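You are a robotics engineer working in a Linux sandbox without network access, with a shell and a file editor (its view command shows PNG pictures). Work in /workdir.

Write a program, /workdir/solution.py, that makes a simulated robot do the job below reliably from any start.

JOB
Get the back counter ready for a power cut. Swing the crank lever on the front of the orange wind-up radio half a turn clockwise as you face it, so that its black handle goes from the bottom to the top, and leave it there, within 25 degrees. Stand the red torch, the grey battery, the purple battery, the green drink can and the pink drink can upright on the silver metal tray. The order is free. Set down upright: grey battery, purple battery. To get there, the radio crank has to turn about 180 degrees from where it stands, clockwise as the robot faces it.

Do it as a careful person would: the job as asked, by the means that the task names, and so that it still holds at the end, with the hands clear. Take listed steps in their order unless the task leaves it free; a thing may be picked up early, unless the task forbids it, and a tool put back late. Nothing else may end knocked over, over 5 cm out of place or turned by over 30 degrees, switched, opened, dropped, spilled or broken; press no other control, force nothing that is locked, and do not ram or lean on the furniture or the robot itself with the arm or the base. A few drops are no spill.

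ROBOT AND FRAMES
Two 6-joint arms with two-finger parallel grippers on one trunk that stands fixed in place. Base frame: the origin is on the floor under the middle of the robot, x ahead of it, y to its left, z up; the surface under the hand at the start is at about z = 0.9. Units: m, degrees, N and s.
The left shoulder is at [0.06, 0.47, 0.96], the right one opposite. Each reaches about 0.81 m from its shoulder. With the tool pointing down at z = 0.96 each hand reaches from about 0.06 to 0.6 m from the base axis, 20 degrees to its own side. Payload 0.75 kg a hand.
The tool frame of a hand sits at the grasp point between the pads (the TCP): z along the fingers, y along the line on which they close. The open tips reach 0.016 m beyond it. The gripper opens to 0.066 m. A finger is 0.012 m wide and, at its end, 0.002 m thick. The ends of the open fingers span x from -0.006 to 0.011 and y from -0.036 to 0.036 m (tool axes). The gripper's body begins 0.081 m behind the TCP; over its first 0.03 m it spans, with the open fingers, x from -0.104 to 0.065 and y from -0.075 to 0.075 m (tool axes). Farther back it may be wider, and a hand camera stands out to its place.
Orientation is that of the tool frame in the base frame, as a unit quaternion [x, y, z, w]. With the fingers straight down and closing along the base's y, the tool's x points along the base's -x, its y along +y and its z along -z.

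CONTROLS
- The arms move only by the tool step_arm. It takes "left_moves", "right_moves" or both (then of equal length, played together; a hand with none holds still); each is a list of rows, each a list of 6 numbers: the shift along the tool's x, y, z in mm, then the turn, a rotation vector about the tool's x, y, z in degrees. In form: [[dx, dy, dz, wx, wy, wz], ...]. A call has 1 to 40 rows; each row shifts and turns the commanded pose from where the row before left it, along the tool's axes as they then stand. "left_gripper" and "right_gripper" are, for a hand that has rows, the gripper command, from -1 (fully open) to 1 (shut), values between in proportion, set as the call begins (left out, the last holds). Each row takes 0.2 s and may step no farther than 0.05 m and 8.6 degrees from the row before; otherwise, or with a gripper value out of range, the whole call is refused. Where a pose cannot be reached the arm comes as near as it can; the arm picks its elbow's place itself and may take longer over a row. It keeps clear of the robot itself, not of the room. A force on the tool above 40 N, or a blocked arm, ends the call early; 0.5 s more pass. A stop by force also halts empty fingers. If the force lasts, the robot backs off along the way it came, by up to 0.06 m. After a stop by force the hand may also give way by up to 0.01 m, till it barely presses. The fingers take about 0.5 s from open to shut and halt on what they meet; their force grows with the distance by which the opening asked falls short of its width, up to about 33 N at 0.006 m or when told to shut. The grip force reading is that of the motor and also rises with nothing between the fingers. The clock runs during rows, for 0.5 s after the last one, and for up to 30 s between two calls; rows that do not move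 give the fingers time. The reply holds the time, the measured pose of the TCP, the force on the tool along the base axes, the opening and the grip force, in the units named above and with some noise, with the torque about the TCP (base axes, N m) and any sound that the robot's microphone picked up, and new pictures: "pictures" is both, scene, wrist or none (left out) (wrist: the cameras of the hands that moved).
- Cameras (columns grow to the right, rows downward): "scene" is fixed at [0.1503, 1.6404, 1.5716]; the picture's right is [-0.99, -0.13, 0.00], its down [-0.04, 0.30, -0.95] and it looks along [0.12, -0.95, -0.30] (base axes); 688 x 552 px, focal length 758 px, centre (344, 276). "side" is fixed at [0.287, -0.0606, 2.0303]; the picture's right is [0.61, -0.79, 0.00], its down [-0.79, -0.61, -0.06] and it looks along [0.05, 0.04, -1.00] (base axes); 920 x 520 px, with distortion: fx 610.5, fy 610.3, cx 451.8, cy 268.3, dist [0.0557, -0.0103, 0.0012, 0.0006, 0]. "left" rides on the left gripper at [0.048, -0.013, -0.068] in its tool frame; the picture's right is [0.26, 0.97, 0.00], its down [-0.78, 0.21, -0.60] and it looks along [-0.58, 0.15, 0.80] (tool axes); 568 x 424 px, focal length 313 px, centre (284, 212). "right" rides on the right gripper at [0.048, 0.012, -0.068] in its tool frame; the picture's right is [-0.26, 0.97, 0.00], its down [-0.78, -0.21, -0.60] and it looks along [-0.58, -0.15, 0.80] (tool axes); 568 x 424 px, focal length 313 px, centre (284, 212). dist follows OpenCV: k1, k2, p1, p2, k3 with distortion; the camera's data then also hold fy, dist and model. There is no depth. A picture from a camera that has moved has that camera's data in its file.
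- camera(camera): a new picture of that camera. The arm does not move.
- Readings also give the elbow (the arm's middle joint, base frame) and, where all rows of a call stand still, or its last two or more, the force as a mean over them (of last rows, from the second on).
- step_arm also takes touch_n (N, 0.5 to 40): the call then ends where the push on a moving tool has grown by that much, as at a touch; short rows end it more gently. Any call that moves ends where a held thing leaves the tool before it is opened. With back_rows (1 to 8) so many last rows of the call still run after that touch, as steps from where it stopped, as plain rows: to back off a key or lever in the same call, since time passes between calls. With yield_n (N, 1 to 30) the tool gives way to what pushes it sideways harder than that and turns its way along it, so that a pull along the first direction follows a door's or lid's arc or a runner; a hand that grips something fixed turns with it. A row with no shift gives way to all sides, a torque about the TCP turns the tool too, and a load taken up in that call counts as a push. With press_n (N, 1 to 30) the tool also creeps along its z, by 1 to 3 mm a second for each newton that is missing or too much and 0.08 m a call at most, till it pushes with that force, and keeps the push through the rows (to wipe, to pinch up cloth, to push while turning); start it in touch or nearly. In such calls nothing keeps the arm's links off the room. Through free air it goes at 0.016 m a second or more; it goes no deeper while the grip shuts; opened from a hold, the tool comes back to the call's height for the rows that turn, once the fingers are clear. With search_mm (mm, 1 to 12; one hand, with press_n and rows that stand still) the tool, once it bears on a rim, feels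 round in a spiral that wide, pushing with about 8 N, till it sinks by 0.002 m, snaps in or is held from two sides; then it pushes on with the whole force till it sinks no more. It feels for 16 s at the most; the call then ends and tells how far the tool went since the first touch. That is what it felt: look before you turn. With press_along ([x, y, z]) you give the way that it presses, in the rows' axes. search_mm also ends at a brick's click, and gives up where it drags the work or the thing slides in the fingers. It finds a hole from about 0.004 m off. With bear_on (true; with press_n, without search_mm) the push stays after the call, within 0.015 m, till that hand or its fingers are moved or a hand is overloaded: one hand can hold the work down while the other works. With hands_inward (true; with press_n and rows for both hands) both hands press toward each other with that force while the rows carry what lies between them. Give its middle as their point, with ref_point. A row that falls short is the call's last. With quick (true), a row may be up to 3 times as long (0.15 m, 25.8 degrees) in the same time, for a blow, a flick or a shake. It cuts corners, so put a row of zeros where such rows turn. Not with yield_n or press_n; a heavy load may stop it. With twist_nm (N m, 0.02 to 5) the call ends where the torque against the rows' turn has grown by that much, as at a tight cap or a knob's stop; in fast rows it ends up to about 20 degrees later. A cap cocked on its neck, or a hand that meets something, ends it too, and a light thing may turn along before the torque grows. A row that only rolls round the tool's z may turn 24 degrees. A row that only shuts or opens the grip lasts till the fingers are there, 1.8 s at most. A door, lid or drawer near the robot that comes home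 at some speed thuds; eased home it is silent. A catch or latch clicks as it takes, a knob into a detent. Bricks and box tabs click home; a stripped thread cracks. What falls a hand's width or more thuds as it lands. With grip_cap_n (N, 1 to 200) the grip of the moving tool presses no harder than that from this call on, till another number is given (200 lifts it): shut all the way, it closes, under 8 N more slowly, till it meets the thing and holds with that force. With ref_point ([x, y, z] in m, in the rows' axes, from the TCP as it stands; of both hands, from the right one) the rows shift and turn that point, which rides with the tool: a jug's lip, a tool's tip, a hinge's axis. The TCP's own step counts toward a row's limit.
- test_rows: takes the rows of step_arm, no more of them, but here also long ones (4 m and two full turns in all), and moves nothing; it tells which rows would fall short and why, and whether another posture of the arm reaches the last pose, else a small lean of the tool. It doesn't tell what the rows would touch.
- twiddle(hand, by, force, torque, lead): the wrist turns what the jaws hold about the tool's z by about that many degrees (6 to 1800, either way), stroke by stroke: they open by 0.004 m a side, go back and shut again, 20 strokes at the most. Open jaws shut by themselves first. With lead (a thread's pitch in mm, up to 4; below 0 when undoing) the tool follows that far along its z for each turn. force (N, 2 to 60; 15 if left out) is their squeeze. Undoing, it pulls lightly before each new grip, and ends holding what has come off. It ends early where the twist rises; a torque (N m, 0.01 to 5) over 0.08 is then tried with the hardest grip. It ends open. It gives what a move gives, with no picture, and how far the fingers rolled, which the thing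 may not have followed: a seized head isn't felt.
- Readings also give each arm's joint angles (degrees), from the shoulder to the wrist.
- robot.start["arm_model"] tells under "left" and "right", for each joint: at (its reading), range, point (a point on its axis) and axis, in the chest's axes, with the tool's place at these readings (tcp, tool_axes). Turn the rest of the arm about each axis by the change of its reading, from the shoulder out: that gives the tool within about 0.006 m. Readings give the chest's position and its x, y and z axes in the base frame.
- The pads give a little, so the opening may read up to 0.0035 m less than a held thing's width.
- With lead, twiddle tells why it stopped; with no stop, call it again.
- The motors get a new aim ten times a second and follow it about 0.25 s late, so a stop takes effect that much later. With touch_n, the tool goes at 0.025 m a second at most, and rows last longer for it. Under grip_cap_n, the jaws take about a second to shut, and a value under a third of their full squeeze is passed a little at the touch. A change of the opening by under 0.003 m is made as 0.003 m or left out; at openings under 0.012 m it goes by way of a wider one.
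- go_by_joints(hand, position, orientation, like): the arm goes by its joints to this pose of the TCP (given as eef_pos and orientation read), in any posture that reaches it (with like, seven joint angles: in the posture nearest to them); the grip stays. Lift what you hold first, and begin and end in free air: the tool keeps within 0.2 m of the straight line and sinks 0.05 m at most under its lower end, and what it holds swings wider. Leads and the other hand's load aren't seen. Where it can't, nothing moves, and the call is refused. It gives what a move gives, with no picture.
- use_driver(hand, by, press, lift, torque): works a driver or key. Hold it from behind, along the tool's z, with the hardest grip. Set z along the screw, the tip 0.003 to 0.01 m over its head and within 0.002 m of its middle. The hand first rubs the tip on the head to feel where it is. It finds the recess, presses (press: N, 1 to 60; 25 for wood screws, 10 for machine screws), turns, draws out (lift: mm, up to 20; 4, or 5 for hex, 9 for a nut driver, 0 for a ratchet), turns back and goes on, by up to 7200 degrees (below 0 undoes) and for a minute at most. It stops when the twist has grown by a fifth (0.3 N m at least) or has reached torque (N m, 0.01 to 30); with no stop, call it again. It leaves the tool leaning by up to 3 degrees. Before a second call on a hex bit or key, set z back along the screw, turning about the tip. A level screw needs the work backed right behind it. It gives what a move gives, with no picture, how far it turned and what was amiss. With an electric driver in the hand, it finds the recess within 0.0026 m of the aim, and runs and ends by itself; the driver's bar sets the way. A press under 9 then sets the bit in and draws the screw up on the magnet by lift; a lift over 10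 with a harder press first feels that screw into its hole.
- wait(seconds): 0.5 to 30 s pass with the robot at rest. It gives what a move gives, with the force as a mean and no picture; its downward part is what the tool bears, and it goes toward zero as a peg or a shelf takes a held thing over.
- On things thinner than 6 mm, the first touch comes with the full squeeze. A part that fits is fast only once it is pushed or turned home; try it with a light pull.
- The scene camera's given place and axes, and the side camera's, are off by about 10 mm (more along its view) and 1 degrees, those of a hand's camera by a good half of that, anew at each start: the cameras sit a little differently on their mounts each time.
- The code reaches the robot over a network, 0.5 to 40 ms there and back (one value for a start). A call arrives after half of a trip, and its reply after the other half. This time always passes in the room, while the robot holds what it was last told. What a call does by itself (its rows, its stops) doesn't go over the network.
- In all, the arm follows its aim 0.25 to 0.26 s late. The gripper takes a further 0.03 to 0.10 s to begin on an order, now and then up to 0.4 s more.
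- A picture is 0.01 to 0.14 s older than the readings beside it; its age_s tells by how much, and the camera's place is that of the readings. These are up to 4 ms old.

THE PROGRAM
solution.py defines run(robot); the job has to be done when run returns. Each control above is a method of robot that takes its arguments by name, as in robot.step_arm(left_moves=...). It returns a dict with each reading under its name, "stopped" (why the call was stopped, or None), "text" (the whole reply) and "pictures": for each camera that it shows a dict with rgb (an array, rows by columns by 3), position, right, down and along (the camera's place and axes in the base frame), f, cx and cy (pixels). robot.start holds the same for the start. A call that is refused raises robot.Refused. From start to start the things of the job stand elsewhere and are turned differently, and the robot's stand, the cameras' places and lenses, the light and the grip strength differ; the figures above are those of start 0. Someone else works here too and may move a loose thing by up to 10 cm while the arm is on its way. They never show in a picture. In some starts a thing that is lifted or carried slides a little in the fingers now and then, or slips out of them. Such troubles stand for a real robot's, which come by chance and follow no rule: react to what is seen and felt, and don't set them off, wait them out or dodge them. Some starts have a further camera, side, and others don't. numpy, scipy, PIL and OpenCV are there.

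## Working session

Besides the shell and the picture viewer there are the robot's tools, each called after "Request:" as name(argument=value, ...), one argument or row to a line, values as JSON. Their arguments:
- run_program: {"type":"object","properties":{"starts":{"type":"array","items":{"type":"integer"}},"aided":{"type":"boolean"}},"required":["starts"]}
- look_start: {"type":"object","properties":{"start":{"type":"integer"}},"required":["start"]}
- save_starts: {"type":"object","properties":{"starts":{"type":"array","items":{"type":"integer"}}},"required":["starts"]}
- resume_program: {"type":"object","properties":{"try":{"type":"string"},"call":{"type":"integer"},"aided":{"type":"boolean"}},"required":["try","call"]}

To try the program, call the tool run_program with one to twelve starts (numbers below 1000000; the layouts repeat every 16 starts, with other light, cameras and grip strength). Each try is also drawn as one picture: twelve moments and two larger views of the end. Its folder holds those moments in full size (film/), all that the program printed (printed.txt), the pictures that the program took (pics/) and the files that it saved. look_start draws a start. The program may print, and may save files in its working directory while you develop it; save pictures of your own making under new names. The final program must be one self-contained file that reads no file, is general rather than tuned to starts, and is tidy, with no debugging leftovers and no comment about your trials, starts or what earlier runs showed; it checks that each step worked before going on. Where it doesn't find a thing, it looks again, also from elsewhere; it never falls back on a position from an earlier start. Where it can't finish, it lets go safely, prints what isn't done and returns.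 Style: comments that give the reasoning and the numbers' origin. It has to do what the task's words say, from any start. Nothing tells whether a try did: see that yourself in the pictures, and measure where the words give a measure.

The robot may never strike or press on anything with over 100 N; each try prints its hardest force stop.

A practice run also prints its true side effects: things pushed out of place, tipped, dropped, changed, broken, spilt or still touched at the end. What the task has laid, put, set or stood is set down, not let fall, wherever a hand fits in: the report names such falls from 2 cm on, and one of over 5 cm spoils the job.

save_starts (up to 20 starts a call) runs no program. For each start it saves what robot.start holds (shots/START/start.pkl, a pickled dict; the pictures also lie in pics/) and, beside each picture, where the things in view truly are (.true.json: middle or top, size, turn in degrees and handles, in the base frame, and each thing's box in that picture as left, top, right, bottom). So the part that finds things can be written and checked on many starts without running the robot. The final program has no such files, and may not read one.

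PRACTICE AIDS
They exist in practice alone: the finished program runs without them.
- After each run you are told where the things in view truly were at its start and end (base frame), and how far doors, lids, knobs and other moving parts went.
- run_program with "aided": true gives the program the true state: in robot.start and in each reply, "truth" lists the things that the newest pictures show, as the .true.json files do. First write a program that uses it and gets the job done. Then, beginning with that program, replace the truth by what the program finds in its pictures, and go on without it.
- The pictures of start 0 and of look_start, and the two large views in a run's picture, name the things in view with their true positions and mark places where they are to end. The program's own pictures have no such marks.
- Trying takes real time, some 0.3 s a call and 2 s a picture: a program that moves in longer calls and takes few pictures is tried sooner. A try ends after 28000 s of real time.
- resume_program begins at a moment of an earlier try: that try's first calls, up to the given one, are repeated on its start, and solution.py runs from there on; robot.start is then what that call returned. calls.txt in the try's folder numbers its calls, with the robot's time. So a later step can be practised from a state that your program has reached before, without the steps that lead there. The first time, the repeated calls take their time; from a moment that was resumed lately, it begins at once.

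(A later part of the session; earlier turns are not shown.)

```bash
cd /workdir && cat src/90_job.py
```

```text
# ---------------------------------------------------------------- the job

GRIP_FORCE = 20         # holds a full can well and doesn't dent it
KNOB_FORCE = 9          # the pads have to twist on the crank's handle; a hard grip triples the effort
SURVEY_HEIGHT = 1.27    # as high as the wrist can still look down from
SAFE_HEIGHT = 1.09      # the fingertips clear the torch, which is the tallest thing
ATTEMPTS = 6            # setbacks after which a step is given up


def perch(hand, bearing):
    """High and drawn in, out of the other arm's way, with the camera toward a bearing."""
    return from_polar(hand, [0.2, bearing, SURVEY_HEIGHT, 0, 12, 0])


def viewpoint(hand, point, back, height, lean):
    """So far short of a point, or as near to that as the arm gets without stretching."""
    span, wrist = point - SHOULDER[hand], -WRIST_TO_TCP * tool_axes(np.array([0, 0, 0, 0, lean, 0]))[:, 2]
    farthest = np.sqrt(0.575 ** 2 - (height + wrist[2] - SHOULDER[hand][2]) ** 2) - wrist[0]
    return from_polar(hand, [np.clip(np.hypot(*span[:2]) - back, 0.19, farthest), heading(span), height, 0, lean, 0])


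class Load:
    """A thing in the fingers, in the tool's frame."""

    def __init__(self, arm, thing, grasp, middle, axis):
        self.thing, self.grip, self.grasp = thing, grip_for(thing), grasp
        self.middle, self.axis = (middle - grasp[:3]) @ arm.axes, axis @ arm.axes
        self.floor = arm.tcp[2] - self.depth(arm.axes)      # the counter's height as this hand reads it
        self.marks = self.skin(arm.look())

    def depth(self, axes):
        """How far under the TCP its lowest point is."""
        solid, steep = self.thing.solid, min(abs(axes[2] @ self.axis), 1)
        return steep * solid.height / 2 + np.sqrt(1 - steep ** 2) * solid.radius - axes[2] @ self.middle

    def balls(self):
        solid = self.thing.solid
        along = np.linspace(-0.5, 0.5, 5)[:, None] * (solid.height - solid.radius)
        return np.c_[self.middle + along * self.axis, np.full(5, solid.radius)]

    def skin(self, view):
        """The side that faces the camera, unrolled at a millimetre a row from 0.04 under its foot:
        how sharply the brightness changes along it, and NaN where it is out of sight."""
        solid, axes = self.thing.solid, turn(view.tilt) @ view.tool
        foot = view.tcp + axes @ (self.middle - self.axis * solid.height / 2)
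        frame = solid.frame(view.eye, foot, axes @ self.axis)[0]
        z, around = np.mgrid[-0.04:solid.height + 0.005:0.001, -0.7:0.7:0.05]
        local = np.dstack([solid.radius * np.cos(around), solid.radius * np.sin(around), z])
        pixels = view.index(view.project(foot + local @ frame))
        slope = np.diff(cv2.GaussianBlur(log_colours(view.rgb, 1.5)[0][pixels], (0, 0), 1), axis=0)
        return np.where(view.free[pixels][1:], np.sqrt(abs(slope)), np.nan)

    def sight(self, view):
        """Take in how far it has slid toward its foot since the last picture: the shift at which the
        marks on its side match best. A shift that leaves less of them to compare counts for less, and
        one that would take its top out of the pads isn't tried."""
        now, matches = self.skin(view), np.zeros(40)
        room = self.thing.solid.height / 2 + self.middle @ self.axis + 0.008
        for shift in range(min(int(1000 * room), 40)):
            before, after = self.marks[40:], now[40 - shift:len(now) - shift]
            both = np.isfinite(before + after)
            if both.sum() > 300:
                matches[shift] = np.corrcoef(before[both], after[both])[0, 1] * np.sqrt(both.mean())
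        if (slid := np.nan_to_num(matches).argmax()) > 3:
            print(f"The {self.thing.name} has slid {slid} mm in the fingers.")
            self.middle = self.middle - 0.001 * slid * self.axis
        self.marks = self.skin(view)

    def held(self, arm):
        return arm.width > 0.6 * self.grip.width

    def where(self, arm):
        """The thing as it is if it is let go now."""
        axis = arm.axes @ self.axis
        place = at_height(arm.tcp + arm.axes @ self.middle, TOP)
        return Thing(self.thing.name, place, 0.008, axis if lies(axis) else UP)


class Job:
    def __init__(self, robot):
        self.arms = {hand: Arm(robot, hand) for hand in HANDS}
        self.scene, self.setbacks = Scene(), Counter()
        self.push = 2.0     # what the crank takes, as far as is known

    # ---- getting about and looking

    def travel(self, arm, goal):
        arm.follow(find_route(arm.hand, arm.pose, goal, hand_balls(arm.hand, arm.width), self.scene.obstacles()))
        arm.learn_droop()

    def park(self, arm):
        goal = perch(arm.hand, heading(at_height(self.scene.tray, TOP) - SHOULDER[arm.hand]))
        if np.linalg.norm(goal[:3] - arm.pose[:3]) > 0.03:
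            self.travel(arm, goal)

    def other(self, hand):
        return self.arms[HANDS[hand == HANDS[0]]]

    def choose(self, hand):
        """The arm that is to work, with the other one out of its way."""
        self.park(self.other(hand))
        return self.arms[hand]

    def look_from(self, hand, pose):
        arm = self.choose(hand)
        self.travel(arm, pose)
        return arm.look()

    def withdraw(self, arm):
        """After a setback: open, draw back a little and go straight up, above all that stands."""
        for attempt in range(3):
            try:
                if arm.tcp[2] < SAFE_HEIGHT - 0.01:
                    arm.weight = 0.0
                    arm.fingers(OPEN)
                    if arm.tcp[0] > self.scene.pivot[0] - 0.11 or attempt:
                        arm.follow(shifted(backed(arm.pose, 0.04), 0.015 * UP), 0.05)
                    arm.rise(SAFE_HEIGHT)
                break
            except Setback as why:
                print("While drawing back:", why)
        arm.unflip(perch(arm.hand, heading(arm.tcp - SHOULDER[arm.hand])))

    def sweep_views(self, arm, bearings):
        """Pictures from high up, where nothing can be hit, the first from where the hand is."""
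        shots = [(arm.picture, (arm.tcp, arm.axes))]
        for bearing in bearings:
            ends = to_polar(arm.hand, np.array([arm.pose, perch(arm.hand, INWARD[arm.hand] * bearing)]))
            arm.follow(from_polar(arm.hand, np.linspace(*ends, 9)), pictures="wrist")
            shots.append((arm.picture, (arm.tcp, arm.axes)))
        quality, mount = fit_mount(arm.hand, [picture for picture, _ in shots], shots[-1][1])
        if quality > 0.3:
            arm.bias.mount = mount
        return [View(picture, pose, OPEN, arm.bias) for picture, pose in shots]

    def survey(self):
        """Find the radio, the tray and the things; from other bearings if the first don't show them."""
        scene, views = self.scene, []
        for bearings in ((50, 25, 0), (60, 37, 12)):
            fresh = [view for arm in self.arms.values() for view in self.sweep_views(arm, bearings)]
            views += fresh
            radios = [RadioSighting(view) for view in fresh]
            radio = max(radios, key=lambda sighting: sighting.score)
            if radio.score < 0.42:
                continue
            scene.pivot, scene.pivot_error, scene.angle = radio.place, radio.error, radio.angle
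            for sighting in radios:
                if sighting.score > 0.5 and level_distance(sighting.place, radio.place) < 0.06:
                    sighting.view.bias.learn(sighting.view, sighting.tilt)
            scene.see_things([view.align() for view in views])
            score, tray = fit_box([view.align() for view in views], "tray")
            if score > 0.5:
                scene.tray = tray
                for name in ("basket", "cash box"):
                    score, pose = fit_box(views, name)
                    if score > 0.2:
                        scene.boxes[name] = pose
                return self.view_tray(first=True)
        raise Setback("the radio or the tray isn't in sight")

    def view_tray(self, first=False):
        """Both hands look at the tray from close above; their errors partly cancel. Later looks
        are hindered by what stands on it, so they only count if it has clearly been moved."""
        scene = self.scene
        views = [self.look_from(hand, viewpoint(hand, at_height(scene.tray, TOP), 0.12, 1.18, 8)) for hand in HANDS]
        seen = scene.see_things(views)
        pose, moved = scene.find_tray(views)
        if first or moved:
            scene.tray = pose
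        return seen

    def viewpoints(self, name):
        """Where to look for a thing: round its last place first, then over the whole counter."""
        if name in self.scene.things:
            place = self.scene.things[name].place
            for hand in sorted(HANDS, key=lambda hand: level_distance(place, SHOULDER[hand])):
                yield hand, viewpoint(hand, place, 0.12, 1.13, 20)
                yield hand, viewpoint(hand, place, 0.05, 1.18, 0)
        for hand in HANDS:
            for radius, bearing in ((0.22, 55), (0.4, 45), (0.4, 20), (0.22, 20), (0.22, -20), (0.4, -10)):
                yield hand, from_polar(hand, [radius, INWARD[hand] * bearing, 1.18, 0, 10, 0])

    def look_for(self, name):
        for hand, pose in self.viewpoints(name):
            if name in self.scene.see_things([self.look_from(hand, pose)]):
                return
        self.setbacks[name] += ATTEMPTS // 2 - 1        # a second search is all that is worth it
        raise Setback(f"the {name} is nowhere in sight")

    def preview(self, name, hand):
        """A look from a safe height at what a step is about, and at what stands round it."""
        scene = self.scene
        point, back, lean = (scene.pivot, 0.22, 30) if name == CRANK else (scene.things[name].place, 0.12, 20)
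        view = self.look_from(hand, viewpoint(hand, point, back, 1.12, lean))
        seen = scene.see_things([view])
        if not (scene.see_radio(view) if name == CRANK else name in seen):
            raise Setback(f"the {name} doesn't show where it was")

    # ---- the crank

    def swing_crank(self, step):
        """Stroke by stroke, with a close look before and after each."""
        scene, arm = self.scene, self.choose(step.hand)
        arm.fingers(KNOB_OPENING)
        for _ in range(9):
            stroke, believed = next(strokes(scene, arm.hand)), scene.angle
            hold = stroke.pose(stroke.handles[0, 0], believed)
            scene.failed[CRANK].append(hold)        # till it has worked
            sighting = scene.see_radio(self.look_from(arm.hand, crank_lookout(hold)))
            if not sighting:
                raise Setback("the crank isn't in sight")
            if CRANK in self.open_steps() and abs(scene.angle - believed) < 15:
                self.take_handle(arm, stroke, sighting)
                try:
                    self.wind(arm, stroke)
                finally:
                    self.leave_handle(arm)
            elif CRANK not in self.open_steps():
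                return
            scene.failed[CRANK].pop()
        raise Setback("the crank doesn't get to the top")

    def take_handle(self, arm, stroke, sighting):
        """Come in slowly along the fingers. The readings' error changes as the wrist rolls, so the
        handle is sighted once more with the wrist as it will hold it."""
        angle, handle = sighting.angle, sighting.handle
        arm.follow(shifted(backed(stroke.pose(handle, angle), 0.06), 0.008 * UP))
        again = RadioSighting(arm.look(), sighting.place)
        if again.score > 0.35 and np.linalg.norm(again.handle - handle) < 0.02:
            handle = again.handle
        hold = stroke.pose(handle, angle)
        near = backed(hold, 0.035)
        arm.follow(near, 0.06)
        arm.settle(near[:3], [0.003, 0.003, 0.003])
        arm.shift(hold[:3] - arm.tcp, 0.03)
        arm.settle(hold[:3], [0.003, 0.0025, 0.0025])
        arm.fingers(0, 7, grip_cap_n=KNOB_FORCE)
        if not 0.016 < arm.width < 0.032:
            self.leave_handle(arm)
            raise Setback("the crank's handle isn't in the fingers")

    def leave_handle(self, arm):
        """Stop pushing, open and draw back."""
        arm.relax()
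        arm.fingers(KNOB_OPENING)
        arm.follow([shifted(arm.pose, 0.004 * UP), shifted(backed(arm.pose, 0.06), 0.01 * UP)], 0.07)

    def wind(self, arm, stroke):
        """Lead the handle round to the end of a stroke. Each command lies a few degrees ahead of
        it, and beyond that by as much as the arm gives way to the push. That push grows while the
        crank stays behind and drops when it runs ahead. Where the hand strays from the handle's
        circle, the pads are sliding, and it is pushed back."""
        scene, goal = self.scene, stroke.angles[-1]
        handle = arm.tcp + KNOB_HOLD * arm.axes[:, 2]
        centre, way = handle - CRANK_RADIUS * crank_arm(scene.angle), np.sign(goal - scene.angle)
        stalls, astray = 0, 0.0
        while way * (goal - scene.angle) > 2 and stalls < 14:
            before, aim = scene.angle, scene.angle + 8 * way
            arm.push(stroke.pose(handle + CRANK_RADIUS * (crank_arm(aim) - crank_arm(before)), aim),
                     self.push * crank_arm(aim + 90 * way) - np.clip(800 * astray, -6, 6) * crank_arm(aim),
                     grip_cap_n=max(KNOB_FORCE, 4 + self.push / 2))
            handle = arm.tcp + KNOB_HOLD * arm.axes[:, 2]
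            _, y, z = handle - centre
            astray = np.hypot(y, z) - CRANK_RADIUS
            if abs(astray) > 0.013 or arm.width < 0.016:
                raise Setback("the crank's handle slipped out")
            scene.angle = (np.degrees(np.arctan2(y, -z)) + 90) % 360 - 90
            stalls += way * (scene.angle - before) < 2
            # A degree of the crank is 0.9 mm, for which the arm pushes with about 0.3 N.
            self.push = np.clip(self.push + 0.3 * way * (aim - scene.angle), 0, 30)
        self.push = max(self.push - 2, 0)

    # ---- the five things

    def move_thing(self, step):
        """Take a thing to its spot. If it can't be put there, it goes back to where it was."""
        if step.cost > 8:       # the hand would be 0.017 deep in something
            raise Setback(f"there is no safe way to take the {step.name}")
        scene, arm = self.scene, self.choose(step.hand)
        arm.fingers(grip_for(scene.things[step.name]).opening)
        scene.failed[step.name].append(step.take)       # till it has worked
        poses = self.hover(arm, scene.things[step.name], step.take)
        load = poses and self.pick(arm, scene.things[step.name], *poses)
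        scene.failed[step.name].pop()
        if not load:
            return
        put = step.put
        if not lies(tool_axes(put) @ load.axis):
            put = arm.squared(put + [0, 0, 0, 0, np.degrees(np.arccos(-load.axis[2])) - put[4], 0], UP)
        try:
            arrived = self.bring(arm, load, put) and not self.tray_has_moved(self.other(arm.hand))
            if not arrived:
                self.bring(arm, load, load.grasp)
            self.set_down(arm, load)
        finally:
            scene.things[step.name] = load.where(arm)
        self.let_go(arm, load)
        self.setbacks[step.name] += lies(scene.things[step.name].axis)      # so fetching can't go on for ever
        if not arrived:
            self.view_tray()
            raise Setback(f"the {step.name} had to be put back")

    def hover(self, arm, thing, take):
        """Sight the thing from close behind and go to straight above it. Gives the aim that brings
        the hand to the grasp, and that grasp; or None if the plan no longer fits how it stands.

        Someone may move it meanwhile, so it is looked at once more from above. Little of it shows
        there; in doubt, the hand goes back for a better look."""
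        for _ in range(2):
            view = self.look_from(arm.hand, lookout(take, thing.top(), lies(thing.axis)))
            sighting = self.scene.see_things([view]).get(thing.name)
            if not sighting:
                raise Setback(f"the {thing.name} doesn't show where it was")
            if level_distance(sighting.place, thing.place) > 0.02 or sighting.axis @ thing.axis < 0.97:
                return None
            axis = self.scene.things[thing.name].axis
            grasp = arm.squared(np.r_[hold_point(sighting.foot, sighting.axis, grip_for(thing)), take[3:]], axis)
            over = above(grasp, thing.top() + sighting.rise)
            arm.follow(over, 0.08)
            arm.settle(over[:3], [0.003, 0.0012, 0.008])
            check = fit_thing(arm.look(), thing.name, sighting.place, axis, 0.004)
            if check.score > min(0.65, 1.6 * check.seen) and level_distance(check.place, sighting.place) < 0.012:
                break
        return shifted(arm.pose, (grasp[2] - over[2]) * UP), grasp

    def pick(self, arm, thing, aim, grasp):
        """Come straight down round the thing and close on it."""
        grip = grip_for(thing)
        arm.follow(aim, 0.04)
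        if arm.tcp[2] - grasp[2] > 0.012:
            raise Setback(f"a finger came down on the {thing.name}")
        arm.settle(grasp[:3], [0.004, 0.003, 0.003])
        arm.fingers(0, 7, grip_cap_n=GRIP_FORCE)
        if abs(arm.width - grip.width + 0.001) > 0.006:
            raise Setback(f"the {thing.name} isn't in the fingers")
        arm.weight = grip.weight
        return Load(arm, thing, grasp, grasp[:3] + thing.axis * (thing.solid.height / 2 - grip.height), thing.axis)

    def bring(self, arm, load, put):
        """Carry the load to over a spot, at a second try if the arm is stopped. Gives whether it is there."""
        for _ in range(2):
            try:
                self.carry(arm, load, put)
                return True
            except Setback as why:
                if not load.held(arm):
                    raise
                print(f"While carrying the {load.thing.name}:", why)
        return False

    def tray_has_moved(self, arm):
        """The idle hand looks on from afar. That is rough, so it raises the alarm only once."""
        moved = not self.setbacks["tray"] and self.scene.find_tray([arm.look()])[1]
        self.setbacks["tray"] += moved
        return moved

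    def lift(self, arm, load):
        """To the height for carrying, and higher if a picture shows that the load has slid."""
        arm.rise(load.floor + load.depth(arm.axes) + CARRY_HEIGHT)
        load.sight(arm.look())
        if not load.held(arm):
            raise Setback(f"the {load.thing.name} has slipped out")
        arm.rise(load.floor + load.depth(arm.axes) + CARRY_HEIGHT)

    def carry(self, arm, load, put):
        """Slowly, and no higher than the tray's rim asks for, so that a slip does little harm. A load
        that has slid would catch on that rim, so the hand stops short of it for another look."""
        scene = self.scene
        for short_of_rim in (True, False):
            self.lift(arm, load)
            goal = np.r_[put[:2], load.floor + load.depth(tool_axes(put)) + CARRY_HEIGHT, put[3:]]
            balls, obstacles = np.r_[hand_balls(arm.hand, arm.width), load.balls()], scene.obstacles(load.thing.name)
            route = find_route(arm.hand, np.r_[arm.tcp, arm.pose[3:]], goal, balls, obstacles, scene.edge())
            if short_of_rim:
                gaps = level_gap(scene.tray_outline(), *route.T[:2]) - load.thing.solid.radius
                route = route[np.minimum.accumulate(gaps) > 0.02]
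            arm.follow(route, 0.06)
        arm.settle(goal[:3], [0.006, 0.006, 1.0])
        load.sight(arm.look())

    def set_down(self, arm, load):
        """Lower it till the hand no longer follows: then it rests on what is under it. The joints
        can also stick for a step or two, so a halt well above the tray has to last longer. The aim
        never gets more than 0.025 under the hand, which presses with some 12 N."""
        floor = load.floor + load.depth(arm.axes)
        try:
            arm.shift(min(floor + 0.018 - arm.tcp[2], -0.005) * UP, 0.04, rest=1)
            heights = [np.inf] * 4 + [arm.tcp[2]]
            while (heights[-3 if arm.tcp[2] < floor + 0.009 else -5] - arm.tcp[2] > 0.003
                   and floor - 0.045 < arm.tcp[2] < arm.pose[2] + 0.025):
                arm.shift(-0.004 * UP, 0.03, rest=1)
                heights.append(arm.tcp[2])
        except Setback:
            if arm.tcp[2] > floor + 0.012 or not load.held(arm):
                raise

    def let_go(self, arm, load):
        """Open, leave straight up and see that the thing stays as it was put."""
        thing, put = self.scene.things[load.thing.name], np.r_[arm.tcp, arm.pose[3:]]
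        top = thing.top() + arm.tcp[2] - load.depth(arm.axes) - TOP
        arm.weight = 0.0
        arm.fingers(load.grip.opening)
        arm.rise(above(put, top)[2])
        arm.follow(shifted(lookout(put, top, lies(thing.axis)), SAG * UP), 0.08)
        if thing.name not in self.scene.see_things([arm.look()]):
            raise Setback(f"the {thing.name} doesn't show where it was put")

    # ---- the whole

    def open_steps(self):
        """The crank counts as done within half of the 25 degrees that are allowed."""
        things = [name for name in LOOKS if not self.scene.on_tray(name)]
        return things if abs(self.scene.angle - 180) <= 12 else [CRANK, *things]

    def attempt(self, name, action, *arguments):
        """Do a part of a step. After a setback the hands get clear and its thing is looked for anew."""
        try:
            action(*arguments)
            return True
        except Setback as why:
            print(f"Setback ({name}):", why)
            self.setbacks[name] += 1
            if name in self.scene.things:
                self.scene.things[name].lost, self.scene.things[name].error = True, 0.03
            for arm in self.arms.values():
                self.withdraw(arm)
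            return False

    def do_step(self, step, todo):
        self.preview(step.name, step.hand)
        if step.name in self.open_steps():
            step = plan(self.scene, todo, [step.name])[0]
            (self.swing_crank if step.name == CRANK else self.move_thing)(step)

    def confirm(self):
        """Look at everything again, since a later step may have upset an earlier one."""
        scene, seen = self.scene, self.view_tray()
        for name in LOOKS:
            if scene.on_tray(name) and name not in seen:
                scene.things[name].lost = True
        hand = min(HANDS, key=lambda hand: level_distance(scene.pivot, SHOULDER[hand]))
        self.preview(CRANK, hand)

    def work(self):
        """Step by step till a last look finds nothing left that is worth trying."""
        scene, confirmed = self.scene, False
        for _ in range(40):
            todo = [name for name in self.open_steps() if self.setbacks[name] < ATTEMPTS]
            missing = [name for name in todo if name != CRANK and scene.missing(name)]
            if missing:
                self.attempt(missing[0], self.look_for, missing[0])
            elif todo:
                # A step that keeps failing waits for the others, which may make room for it.
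                fewest = min(self.setbacks[name] // 2 for name in todo)
                step = plan(scene, todo, [name for name in todo if self.setbacks[name] // 2 == fewest])[0]
                self.attempt(step.name, self.do_step, step, todo)
                confirmed = False
            elif confirmed or self.setbacks["last look"] > 1:
                break
            else:
                confirmed = self.attempt("last look", self.confirm)


def run(robot):
    job = Job(robot)
    if not any(job.attempt("first look", job.survey) for _ in range(2)):
        print("Nothing is done: the radio and the tray weren't found.")
        return
    job.work()
    for arm in job.arms.values():
        job.attempt("leaving", job.park, arm)
    left = job.open_steps()
    print("Not done: " + ", ".join(left) if left else "Done: the crank is at the top and the things are on the tray.")
```

```bash
cd /workdir && cat src/60_scene.py src/30_solids.py
```

```text
# ---------------------------------------------------------------- what is known of the counter

class Thing:
    """One of the five things: where it is believed to be, how far that may be off, and its axis
    from the foot to the top."""

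    def __init__(self, name, place, error, axis=UP):
        self.name, self.solid, self.place, self.error, self.axis = name, LOOKS[name][0], place, error, axis
        self.lost = False

    def top(self):
        return 2 * middle_of(self.solid, self.place, self.axis)[2] - TOP

    def prism(self, margin=0.0):
        half = (self.solid.height / 2 - 0.6 * self.solid.radius, 0) if lies(self.axis) else (0, 0)
        return prism(self.place, half, self.solid.radius + 0.5 * self.error + margin, top=self.top() + margin / 2,
                     yaw=float(np.radians(heading(self.axis))))

    def patch(self, view):
        """The outline of the part of a picture that it may take up."""
        ends = middle_of(self.solid, self.place, self.axis) + np.array([[-0.5], [0.5]]) * self.solid.height * self.axis
        around = unit(np.cross(self.axis, [[1, 0, 1], [1, 1, 1], [0, 1, 1], [-1, 1, 1]]))
        corners = ends[:, None] + (self.solid.radius + self.error) * np.r_[around, -around]
        return cv2.convexHull(np.int32(np.clip(view.project(corners.reshape(-1, 3)), -2000, 2000)))


class Scene:
    """What is known of the counter, kept up to date from every picture."""

    def __init__(self):
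        self.things, self.boxes = {}, {}
        self.tray = self.pivot = None
        self.pivot_error, self.angle = 0.03, 0.0
        self.failed = defaultdict(list)     # for each step, the grasps that didn't work

    def from_tray(self, local):
        spots = self.tray[0] + 1j * self.tray[1] + np.exp(1j * self.tray[2]) * (local[..., 0] + 1j * local[..., 1])
        return np.stack([spots.real, spots.imag, TOP + 0 * spots.real], -1)

    def to_tray(self, place):
        local = (place[0] - self.tray[0] + 1j * (place[1] - self.tray[1])) * np.exp(-1j * self.tray[2])
        return np.array([local.real, local.imag])

    def tray_outline(self):
        return prism(self.tray, TRAY_FLOOR + 0.015, yaw=self.tray[2])

    def edge(self):
        """The counter's front edge; the radio is bolted down 0.435 behind it."""
        return self.pivot[0] - 0.435

    def prisms(self):
        return {name: thing.prism() for name, thing in self.things.items()}

    def obstacles(self, held=None):
        """What a route keeps off. A hand on its way is less sure of its place than one that has
        looked and settled, and a touch is enough to topple a thing, so these get a wide berth."""
        return [*self.fixtures(), *(thing.prism(0.02) for thing in self.things.values() if thing.name != held)]

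    def fixtures(self, crank=True):
        """Everything but the five things. The counter's height is known better than any seen place,
        so it is given a few millimetres low, which weighs its gap accordingly."""
        x, y, _ = self.pivot
        found = [prism((x + 0.1, 0), (0.53, 2), top=TOP - 0.006),
                 prism((x + 0.3, 0), (0.1, 2), top=3),                                  # wall
                 prism((x + 0.2, y + 0.7), (0.1, 0.4), bottom=1.15, top=3),             # key cabinet
                 prism((x + 0.044, y + 0.035), (0.044, 0.105), top=1.085),              # radio
                 prism((x + 0.08, y + 0.035), (0.01, 0.105), top=1.22),                 # its aerial
                 prism((x - 0.012, y + 0.11), radius=0.018, bottom=1.02, top=1.05)]     # its power switch
        if crank:
            side = CRANK_RADIUS * crank_arm(self.angle)[1] / 2
            found.append(prism((x - 0.04, y + side), (0.04, 0.012 + abs(side)), top=PIVOT_HEIGHT + 0.062))
        for name, pose in self.boxes.items():
            _, length, width, height = BOXES[name]
            found.append(prism(pose, (length / 2, width / 2), radius=0.015, top=TOP + height, yaw=pose[2]))
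        for local, half in (((0.187, 0), (0.008, 0.13)), ((0, 0.127), (0.19, 0.008))):
            rims = self.from_tray(np.outer([1, -1], local))
            found += [prism(middle, half, top=TOP + 0.016, yaw=self.tray[2]) for middle in rims]
        return found

    def missing(self, name):
        return name not in self.things or self.things[name].lost

    def on_tray(self, name):
        if self.missing(name) or lies(self.things[name].axis):
            return False
        thing = self.things[name]
        return bool((abs(self.to_tray(thing.place)) < TRAY_FLOOR - thing.solid.radius + 0.008).all())

    def plausible(self, sighting):
        """Clear enough, not a part of the radio, and no farther off than someone may have moved it."""
        name, (x, y, _) = sighting.name, sighting.place - self.pivot
        return (sighting.score > 0.62 and sighting.enough and sighting.range < 0.7
                and not (x > -0.03 and abs(y - 0.035) < 0.15 + x)
                and (self.missing(name) or level_distance(sighting.place, self.things[name].place) < 0.15))

    def sightings(self, view):
        """The best reading of one picture: no thing twice, and no two things in one patch of it.
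        Only a thing that has gone missing is looked for lying down."""
        rated = []
        for name in LOOKS:
            seeds, thing = standing_seeds(view, name), self.things.get(name)
            if thing and view.shows(at_height(thing.place, 0.2 * TOP + 0.8 * thing.top())):
                rated.append((0.1, fit_thing(view, name, thing.place, thing.axis, thing.error + 0.005)))
            if thing and (thing.lost or lies(thing.axis)):
                seeds += lying_seeds(view, name, thing)
            rated += [(0.0, fit_thing(view, name, *seed)) for seed in seeds]
        kept = []
        for _, sighting in sorted(rated, key=lambda entry: -entry[0] - entry[1].score):
            if self.plausible(sighting) and not any(
                    other.name == sighting.name or sighting.overlap(other) > 0.55
                    or level_distance(other.place, sighting.place) < 0.03 for other in kept):
                kept.append(sighting)
        return kept

    def see_things(self, views):
        """Take in what some pictures show of the five things. Gives the nearest sighting of each."""
        found, nearest = [sighting for view in views for sighting in self.sightings(view)], {}
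        for name in LOOKS:
            own = [sighting for sighting in found if sighting.name == name]
            groups = [[b for b in own if b.agrees(a)] for a in own]
            group = max(groups, key=lambda group: sum((s.score - 0.5) / s.error for s in group), default=None)
            if not group:
                continue
            best = min(group, key=lambda sighting: sighting.error)
            place = np.average([s.place for s in group], 0, [s.error ** -2 for s in group])
            if not self.missing(name) and best.agrees(self.things[name]):
                thing = self.things[name]
                place = np.average([place, thing.place], 0, [best.error ** -2, thing.error ** -2])
                error = min(best.error, thing.error)
            elif max(sighting.score for sighting in group) > 0.72 and (best.sure or self.missing(name)):
                error = best.error      # a new place needs more proof than a known one
            else:
                continue
            self.things[name], nearest[name] = Thing(name, place, error, best.axis if lies(best.axis) else UP), best
            for sighting in group:
                if sighting.score > 0.85 and sighting.seen > 0.55 and not lies(sighting.axis):
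                    sighting.view.bias.learn(sighting.view, np.cross(sighting.axis, UP)[:2])
        return nearest

    def find_tray(self, views):
        """Where some pictures show the tray, and whether that is clearly not where it was."""
        views = [view.align().without([thing.patch(view) for thing in self.things.values()]) for view in views]
        (here, _), (there, pose) = (fit_box(views, "tray", self.tray, within) for within in (0.012, 0.12))
        return pose, there > here + 0.12 * len(views) and level_distance(pose, self.tray) > 0.03

    def see_radio(self, view):
        """Take in the radio if the picture shows it clearly."""
        sighting = RadioSighting(view, self.pivot, self.pivot_error + 0.005)
        if sighting.score < 0.42:
            return None
        if sighting.score > 0.5:
            view.bias.learn(view, sighting.tilt)
        if sighting.error < self.pivot_error + 0.002:
            self.pivot, self.pivot_error = sighting.place, sighting.error
        self.angle = sighting.angle
        return sighting

# ---------------------------------------------------------------- the things that stand

class Solid:
    """A shape that is round about an axis.

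    sides: (radius, height, radius, height) of each stretch of its profile.
    rings: (radius, height, face, weight) of each circle that shows as an edge; face is 1 or -1
           where it bounds an end face, whose far half shows from that end as well.
    head:  (radius, height) of a wide part that can hide the rest.
    """

    def __init__(self, sides, rings, head=None):
        self.sides, self.head = np.array(sides), head
        self.radius, self.height = self.sides[:, [0, 2]].max(), max(ring[1] for ring in rings)
        samples = []
        for r0, z0, r1, z1 in sides:
            count = max(2, round((z1 - z0) / 0.006))
            samples += [(r0 + (r1 - r0) * t, z0 + (z1 - z0) * t, (r1 - r0) / (z1 - z0), (z1 - z0) / count)
                        for t in (np.arange(count) + 0.5) / count]
        self.profile = np.array(samples).T
        self.rings = np.array([(*ring, a) for ring in rings for a in (np.arange(24) + 0.5) * np.pi / 12]).T

    def frame(self, eye, foot, axis):
        """Axes with z along the shape and x toward the camera, and the camera's x and z in them."""
        level = ((eye - foot) * axis).sum(-1, keepdims=True)
        toward = eye - foot - level * axis
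        away = np.linalg.norm(toward, axis=-1, keepdims=True) + 1e-9
        return np.stack([toward / away, np.cross(axis, toward / away), axis], -2), away, level

    def in_sight(self, local, away, level):
        if self.head is None:
            return 1.0
        x, y, z = np.moveaxis(local, -1, 0)
        t = (self.head[1] - z) / (level - z + 1e-9)
        return ~((t > 0.002) & (t < 1) & (np.hypot(x + (away - x) * t, y * (1 - t)) < self.head[0]))

    def outline(self, eye, foot, axis):
        """Points, tangents and weights of the edges that show, for many poses at once."""
        axes, away, level = self.frame(eye, foot, axis)
        r, z, slope, step = self.profile
        cos = np.clip((r + slope * (level - z)) / away, -1, 1)     # where the line of sight grazes it
        sin, one = np.sqrt(1 - cos * cos), np.ones_like(cos)
        points = [np.stack([r * cos, s * r * sin, z * one], -1) for s in (1, -1)]
        tangents = [np.stack([slope * cos, s * slope * sin, one], -1) * step[:, None] for s in (1, -1)]
        weights = [sin > 0.2] * 2
        r, z, face, weight, a = self.rings
        each = np.ones_like(away)[..., None]
        points.append(np.stack([r * np.cos(a), r * np.sin(a), z], -1) * each)
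        tangents.append(np.stack([-r * np.sin(a), r * np.cos(a), 0 * a], -1) * each * np.pi / 12)
        weights.append(weight * ((np.cos(a) * away > r) | (face * (level - z) > 0)))
        points, tangents, weights = (np.concatenate(x, 1) for x in (points, tangents, weights))
        return foot[:, None] + points @ axes, tangents @ axes, weights * self.in_sight(points, away, level)

    def band(self, eye, foot, axis, low, high):
        """Points on the surface between two heights and points just beside it, each with weights."""
        axes, away, level = self.frame(eye, foot, axis)
        if low == high:     # the top face, which shows from above only
            around = np.arange(8) * np.pi / 4
            for radii in ((0.3, 0.65), (1.25,)):
                local = np.array([[r * self.radius * np.cos(a), r * self.radius * np.sin(a), low]
                                  for r in radii for a in around])
                yield foot[:, None] + local @ axes, 1.0
            return
        z = np.linspace(low, high, max(2, round((high - low) / 0.015)))
        r = np.interp(z, self.profile[1], self.profile[0])
        graze = np.arccos(np.clip(r / away, 0, 1))
        for grow, shares in ((0.0, (-0.6, -0.3, 0.0, 0.3, 0.6)), (0.005, (-1, 1))):
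            local = np.concatenate([np.stack([(r + grow) * np.cos(s * graze), (r + grow) * np.sin(s * graze),
                                              z + 0 * graze], -1) for s in shares], 1)
            yield foot[:, None] + local @ axes, self.in_sight(local, away, level)


# Profiles as measured in close pictures.
CAN = Solid([(0.029, 0.0094, 0.029, 0.1186), (0.029, 0.1186, 0.0263, 0.126)],
            [(0.029, 0.0094, -1, 0.7), (0.029, 0.0175, 0, 1.0), (0.029, 0.1175, 0, 1.0), (0.0263, 0.127, 0, 0.5),
             (0.024, 0.134, 1, 1.3)])
TORCH = Solid([(0.0178, 0.0, 0.0178, 0.014), (0.0167, 0.014, 0.0167, 0.07), (0.0157, 0.07, 0.0157, 0.1043),
               (0.0157, 0.1043, 0.0256, 0.126), (0.0256, 0.126, 0.0256, 0.1385), (0.0265, 0.1385, 0.0265, 0.15)],
              [(0.0178, 0.0, -1, 1.0), (0.0265, 0.1385, 0, 1.0), (0.0265, 0.15, 1, 0.7)], head=(0.0265, 0.1385))
CELL = Solid([(0.0165, 0.0, 0.0165, 0.0585)], [(0.0165, 0.0, -1, 1.0), (0.0163, 0.0585, 1, 1.0)])

# Each thing's shape, and its colours as (colour, from height, to height, weight). The cans'
# labels are partly cream and mirror the wood, so their own colour weighs more where it shows.
LOOKS = {
    "red torch": (TORCH, [("red", 0.005, 0.132, 0.75), ("black", 0.141, 0.148, 0.25)]),
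    "grey battery": (CELL, [("dark grey", 0.006, 0.052, 1.0)]),
    "purple battery": (CELL, [("purple", 0.006, 0.055, 1.0)]),
    "green can": (CAN, [("green", 0.022, 0.114, 0.7), ("pink", 0.022, 0.114, -0.7), ("grey", 0.131, 0.131, 0.7)]),
    "pink can": (CAN, [("pink", 0.022, 0.114, 0.6), ("green", 0.022, 0.114, -0.7), ("grey", 0.131, 0.131, 0.7)]),
}
# A thing that lies is lit from above, which makes it paler, and a can's lid then mirrors the wood.
LYING_COLOURS = {
    "grey battery": [("grey", 0.006, 0.052, 0.8)],
    "green can": [("green", 0.022, 0.114, 1.0), ("grey", 0.119, 0.125, 0.3)],
    "pink can": [("pale pink", 0.022, 0.114, 2.0), ("red", 0.022, 0.114, -1.0), ("grey", 0.119, 0.125, 0.3)],
}
PRIOR = 0.004           # what a pose one usual error off costs, as a share of the outline
COUNTER_GRID = np.mgrid[0.22:0.8:0.006, -0.9:0.9:0.006].reshape(2, -1).T


def lies(axis):
    return axis[2] < 0.7


def colours_of(name, axis):
    return LYING_COLOURS.get(name, LOOKS[name][1]) if lies(axis) else LOOKS[name][1]


def colour_score(view, name, foot, axis):
    """High where a thing in this pose shows its colours and what lies beside it doesn't."""
    solid, bands = LOOKS[name][0], colours_of(name, axis[0])
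    total = 0.0
    for colour, low, high, weight in bands:
        inside, beside = solid.band(view.eye, foot, axis, low, high)
        found, seen = view.colour_match(colour, *inside)
        total = total + weight * found / np.maximum(seen, 0.6)
        if weight > 0:
            found, seen = view.colour_match(colour, *beside)
            total = total - 0.6 * weight * found / np.maximum(seen, 0.3)
    return total


def peaks(rows, values, apart, count):
    """The best rows whose first two columns lie apart from each other."""
    chosen, values = [], values.copy()
    while len(chosen) < count and len(values) and values.max() > 0.3:
        chosen.append(rows[values.argmax()])
        values[np.linalg.norm(rows[:, :2] - chosen[-1][:2], axis=1) < apart] = -1
    return chosen


def middle_of(solid, place, axis):
    """The middle of a thing that stands or lies at a place on the counter."""
    return at_height(place, TOP + (solid.radius if lies(axis) else solid.height / 2))


def place_error(view, point):
    """How far a seen place may be off: the hand's own error, and its tilt's over the distance."""
    return 0.004 + (view.doubt + 0.005) * np.linalg.norm(point - view.tcp)


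class Sighting:
    """Where one picture shows a thing.

    foot, axis:  its pose as it appears from the hand; the fingers go by this.
    place:       the spot under its middle, with what is left of the camera's tilt taken out.
    error:       how far that may be off. At a flat angle of view, a small error in the camera's
                 tilt shifts a thing a long way along the line of sight.
    sure:        seen from above or from near by, so that this can't have happened.
    rise:        how much higher it appears than it would on the counter.
    """

    def __init__(self, view, name, foot, axis, place, expected):
        solid = LOOKS[name][0]
        self.view, self.name, self.foot, self.axis, self.place = view, name, foot, axis, at_height(place, TOP)
        middle = foot + axis * solid.height / 2
        self.range, steep = np.linalg.norm(middle - view.eye), unit(view.eye - middle)[2]
        self.error = place_error(view, middle) * 0.6 / np.clip(steep, 0.15, 0.6)
        self.sure = steep > 0.6 or self.range < 0.2
        self.rise = middle[2] - middle_of(solid, place, axis)[2]
        points, tangents, weights = solid.outline(view.eye, foot[None], axis[None])
        edges, seen = view.edge_match(points, tangents, weights, shrink_for(view, solid, middle, 110), False)
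        self.seen = float(seen[0])
        self.enough = self.seen > (0.33 if expected else 0.6)      # less of it will do where it is known to be
        self.edges = float(edges[0]) / max(self.seen, 0.45 if expected else 0.6)
        self.colour = float(colour_score(view, name, foot[None], axis[None])[0])
        self.score = self.edges + 0.5 * self.colour
        self.hull = cv2.convexHull(np.float32(np.clip(view.project(points[0]), -2000, 2000)))

    def agrees(self, other):
        """Whether this fits another sighting, or what is believed of the thing."""
        return (lies(self.axis) == lies(other.axis)
                and level_distance(self.place, other.place) < 1.3 * (self.error + other.error))

    def overlap(self, other):
        """The share of this one's patch in the picture that the other's covers."""
        return cv2.intersectConvexConvex(self.hull, other.hull)[0] / (cv2.contourArea(self.hull) + 1e-6)


def shrink_for(view, solid, middle, pixels):
    """How often to halve the picture till the thing is no wider than so many pixels."""
    width = 2 * solid.radius * view.focal / np.linalg.norm(middle - view.eye)
    return int(np.clip(np.ceil(np.log2(width / pixels)), 0, 2))


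def fit_thing(view, name, place, axis=UP, trust=None):
    """Fit a thing near a place and an axis. The rows are x and y, a stretch along the line of sight
    and two tilts. For an upright thing these stand for the camera's error; a lying one may point
    anywhere, and it slopes a little where it rests on its head or on the tray's rim."""
    solid = LOOKS[name][0]
    seed, lying = middle_of(solid, place, axis), lies(axis)
    across, doubts = ([np.cross(UP, axis), UP], [0.5, 0.07]) if lying else (np.eye(3)[:2], view.doubt)

    def poses(rows):
        middle = view.eye + (at_height(rows, seed[2]) - view.eye) * np.exp(rows[:, 2:3])
        axes = unit(axis + rows[:, 3:] @ across)
        level = middle if lying else middle + np.cross(np.cross(axes, UP), middle - view.tcp)
        return middle - axes * solid.height / 2, axes, level

    def score(rows, pixels, wide):
        foot, axes, level = poses(rows)
        edges, seen = view.edge_match(*solid.outline(view.eye, foot, axes), shrink_for(view, solid, seed, pixels), wide)
        odd = ((rows[:, 3:] / doubts) ** 2).sum(1) + ((level[:, 2] - seed[2]) / 0.007) ** 2
        if trust:
            odd += ((level - seed)[:, :2] ** 2).sum(1) / trust ** 2
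        return edges + 0.3 * (1 - seen) + 0.3 * colour_score(view, name, foot, axes) - PRIOR * odd

    spread = [solid.radius / 3, solid.radius / 3, 0.04, 0.15 if lying else 0.03, 0.03]
    best, row = -9.0, None
    for _ in range(3):      # labels hold many edges, so one search alone can get stuck
        _, rough = maximise(lambda rows: score(rows, 60, True), [*seed[:2], 0, 0, 0], spread, 6)
        value, fine = maximise(lambda rows: score(rows, 110, False), rough, [0.001, 0.001, 0.02, 0.02, 0.02], 7, 128)
        if value > best:
            best, row = value, fine
        if best < 0.42:     # not worth another search
            break
    return Sighting(view, name, *(x[0] for x in poses(row[None])), expected=bool(trust))


def best_seeds(view, name, middles, axes, shortlist):
    """(place, axis) for the few poses that look most like the thing: a shortlist by colour, then by
    its rough outline as well."""
    if not len(middles):
        return []
    solid = LOOKS[name][0]
    feet = middles - axes * solid.height / 2
    values = colour_score(view, name, feet, axes)
    middles, feet, axes, values = (x[np.argsort(-values)[:shortlist]] for x in (middles, feet, axes, values))
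    shrinks = np.array([shrink_for(view, solid, middle, 45) for middle in middles])
    for shrink in set(shrinks):
        k = shrinks == shrink
        values[k] = 0.5 * values[k] + view.edge_match(*solid.outline(view.eye, feet[k], axes[k]), shrink, True)[0]
    return [(row[:3], row[3:]) for row in peaks(np.c_[middles, axes], values, 1.2 * solid.radius, 3)]


def standing_seeds(view, name):
    """Where on the counter the picture suggests the thing standing."""
    solid, bands = LOOKS[name]
    feet = at_height(COUNTER_GRID, TOP)
    feet = feet[np.linalg.norm(feet - view.eye, axis=1) < 0.8]
    colour = "grey" if solid is CAN else bands[0][0]
    heights = np.array([0.92, 0.96, 1.0] if solid is CAN else [0.25, 0.5, 0.75]) * solid.height
    feet = feet[view.colour_match(colour, feet[:, None] + heights[:, None] * UP)[0] > 0.25]
    return best_seeds(view, name, feet + UP * solid.height / 2, np.tile(UP, (len(feet), 1)), 600)


def lying_seeds(view, name, last):
    """Where the picture suggests the thing lying, within a roll of its last place. The two ends of a
    can or a cell look much alike, but what topples ends with its top away from where it stood."""
    solid = LOOKS[name][0]
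    middles = at_height(COUNTER_GRID, TOP + solid.radius)
    middles = middles[np.linalg.norm(middles - last.place, axis=1) < 0.3]
    around = 0.6 * solid.radius * np.array([[0, 0, 0], [1, 0, 0], [-1, 0, 0], [0, 1, 0], [0, -1, 0]])
    middles = middles[view.colour_match(colours_of(name, 0 * UP)[0][0], middles[:, None] + around)[0] > 0.15]
    angles = np.tile(np.radians(np.arange(0, 360, 15)), len(middles))
    middles, axes = np.repeat(middles, 24, 0), np.c_[np.cos(angles), np.sin(angles), 0 * angles]
    likely = (solid is TORCH) | ((axes * (last.axis if lies(last.axis) else middles - last.place)).sum(1) > 0)
    return best_seeds(view, name, middles[likely], axes[likely], 6000)
```

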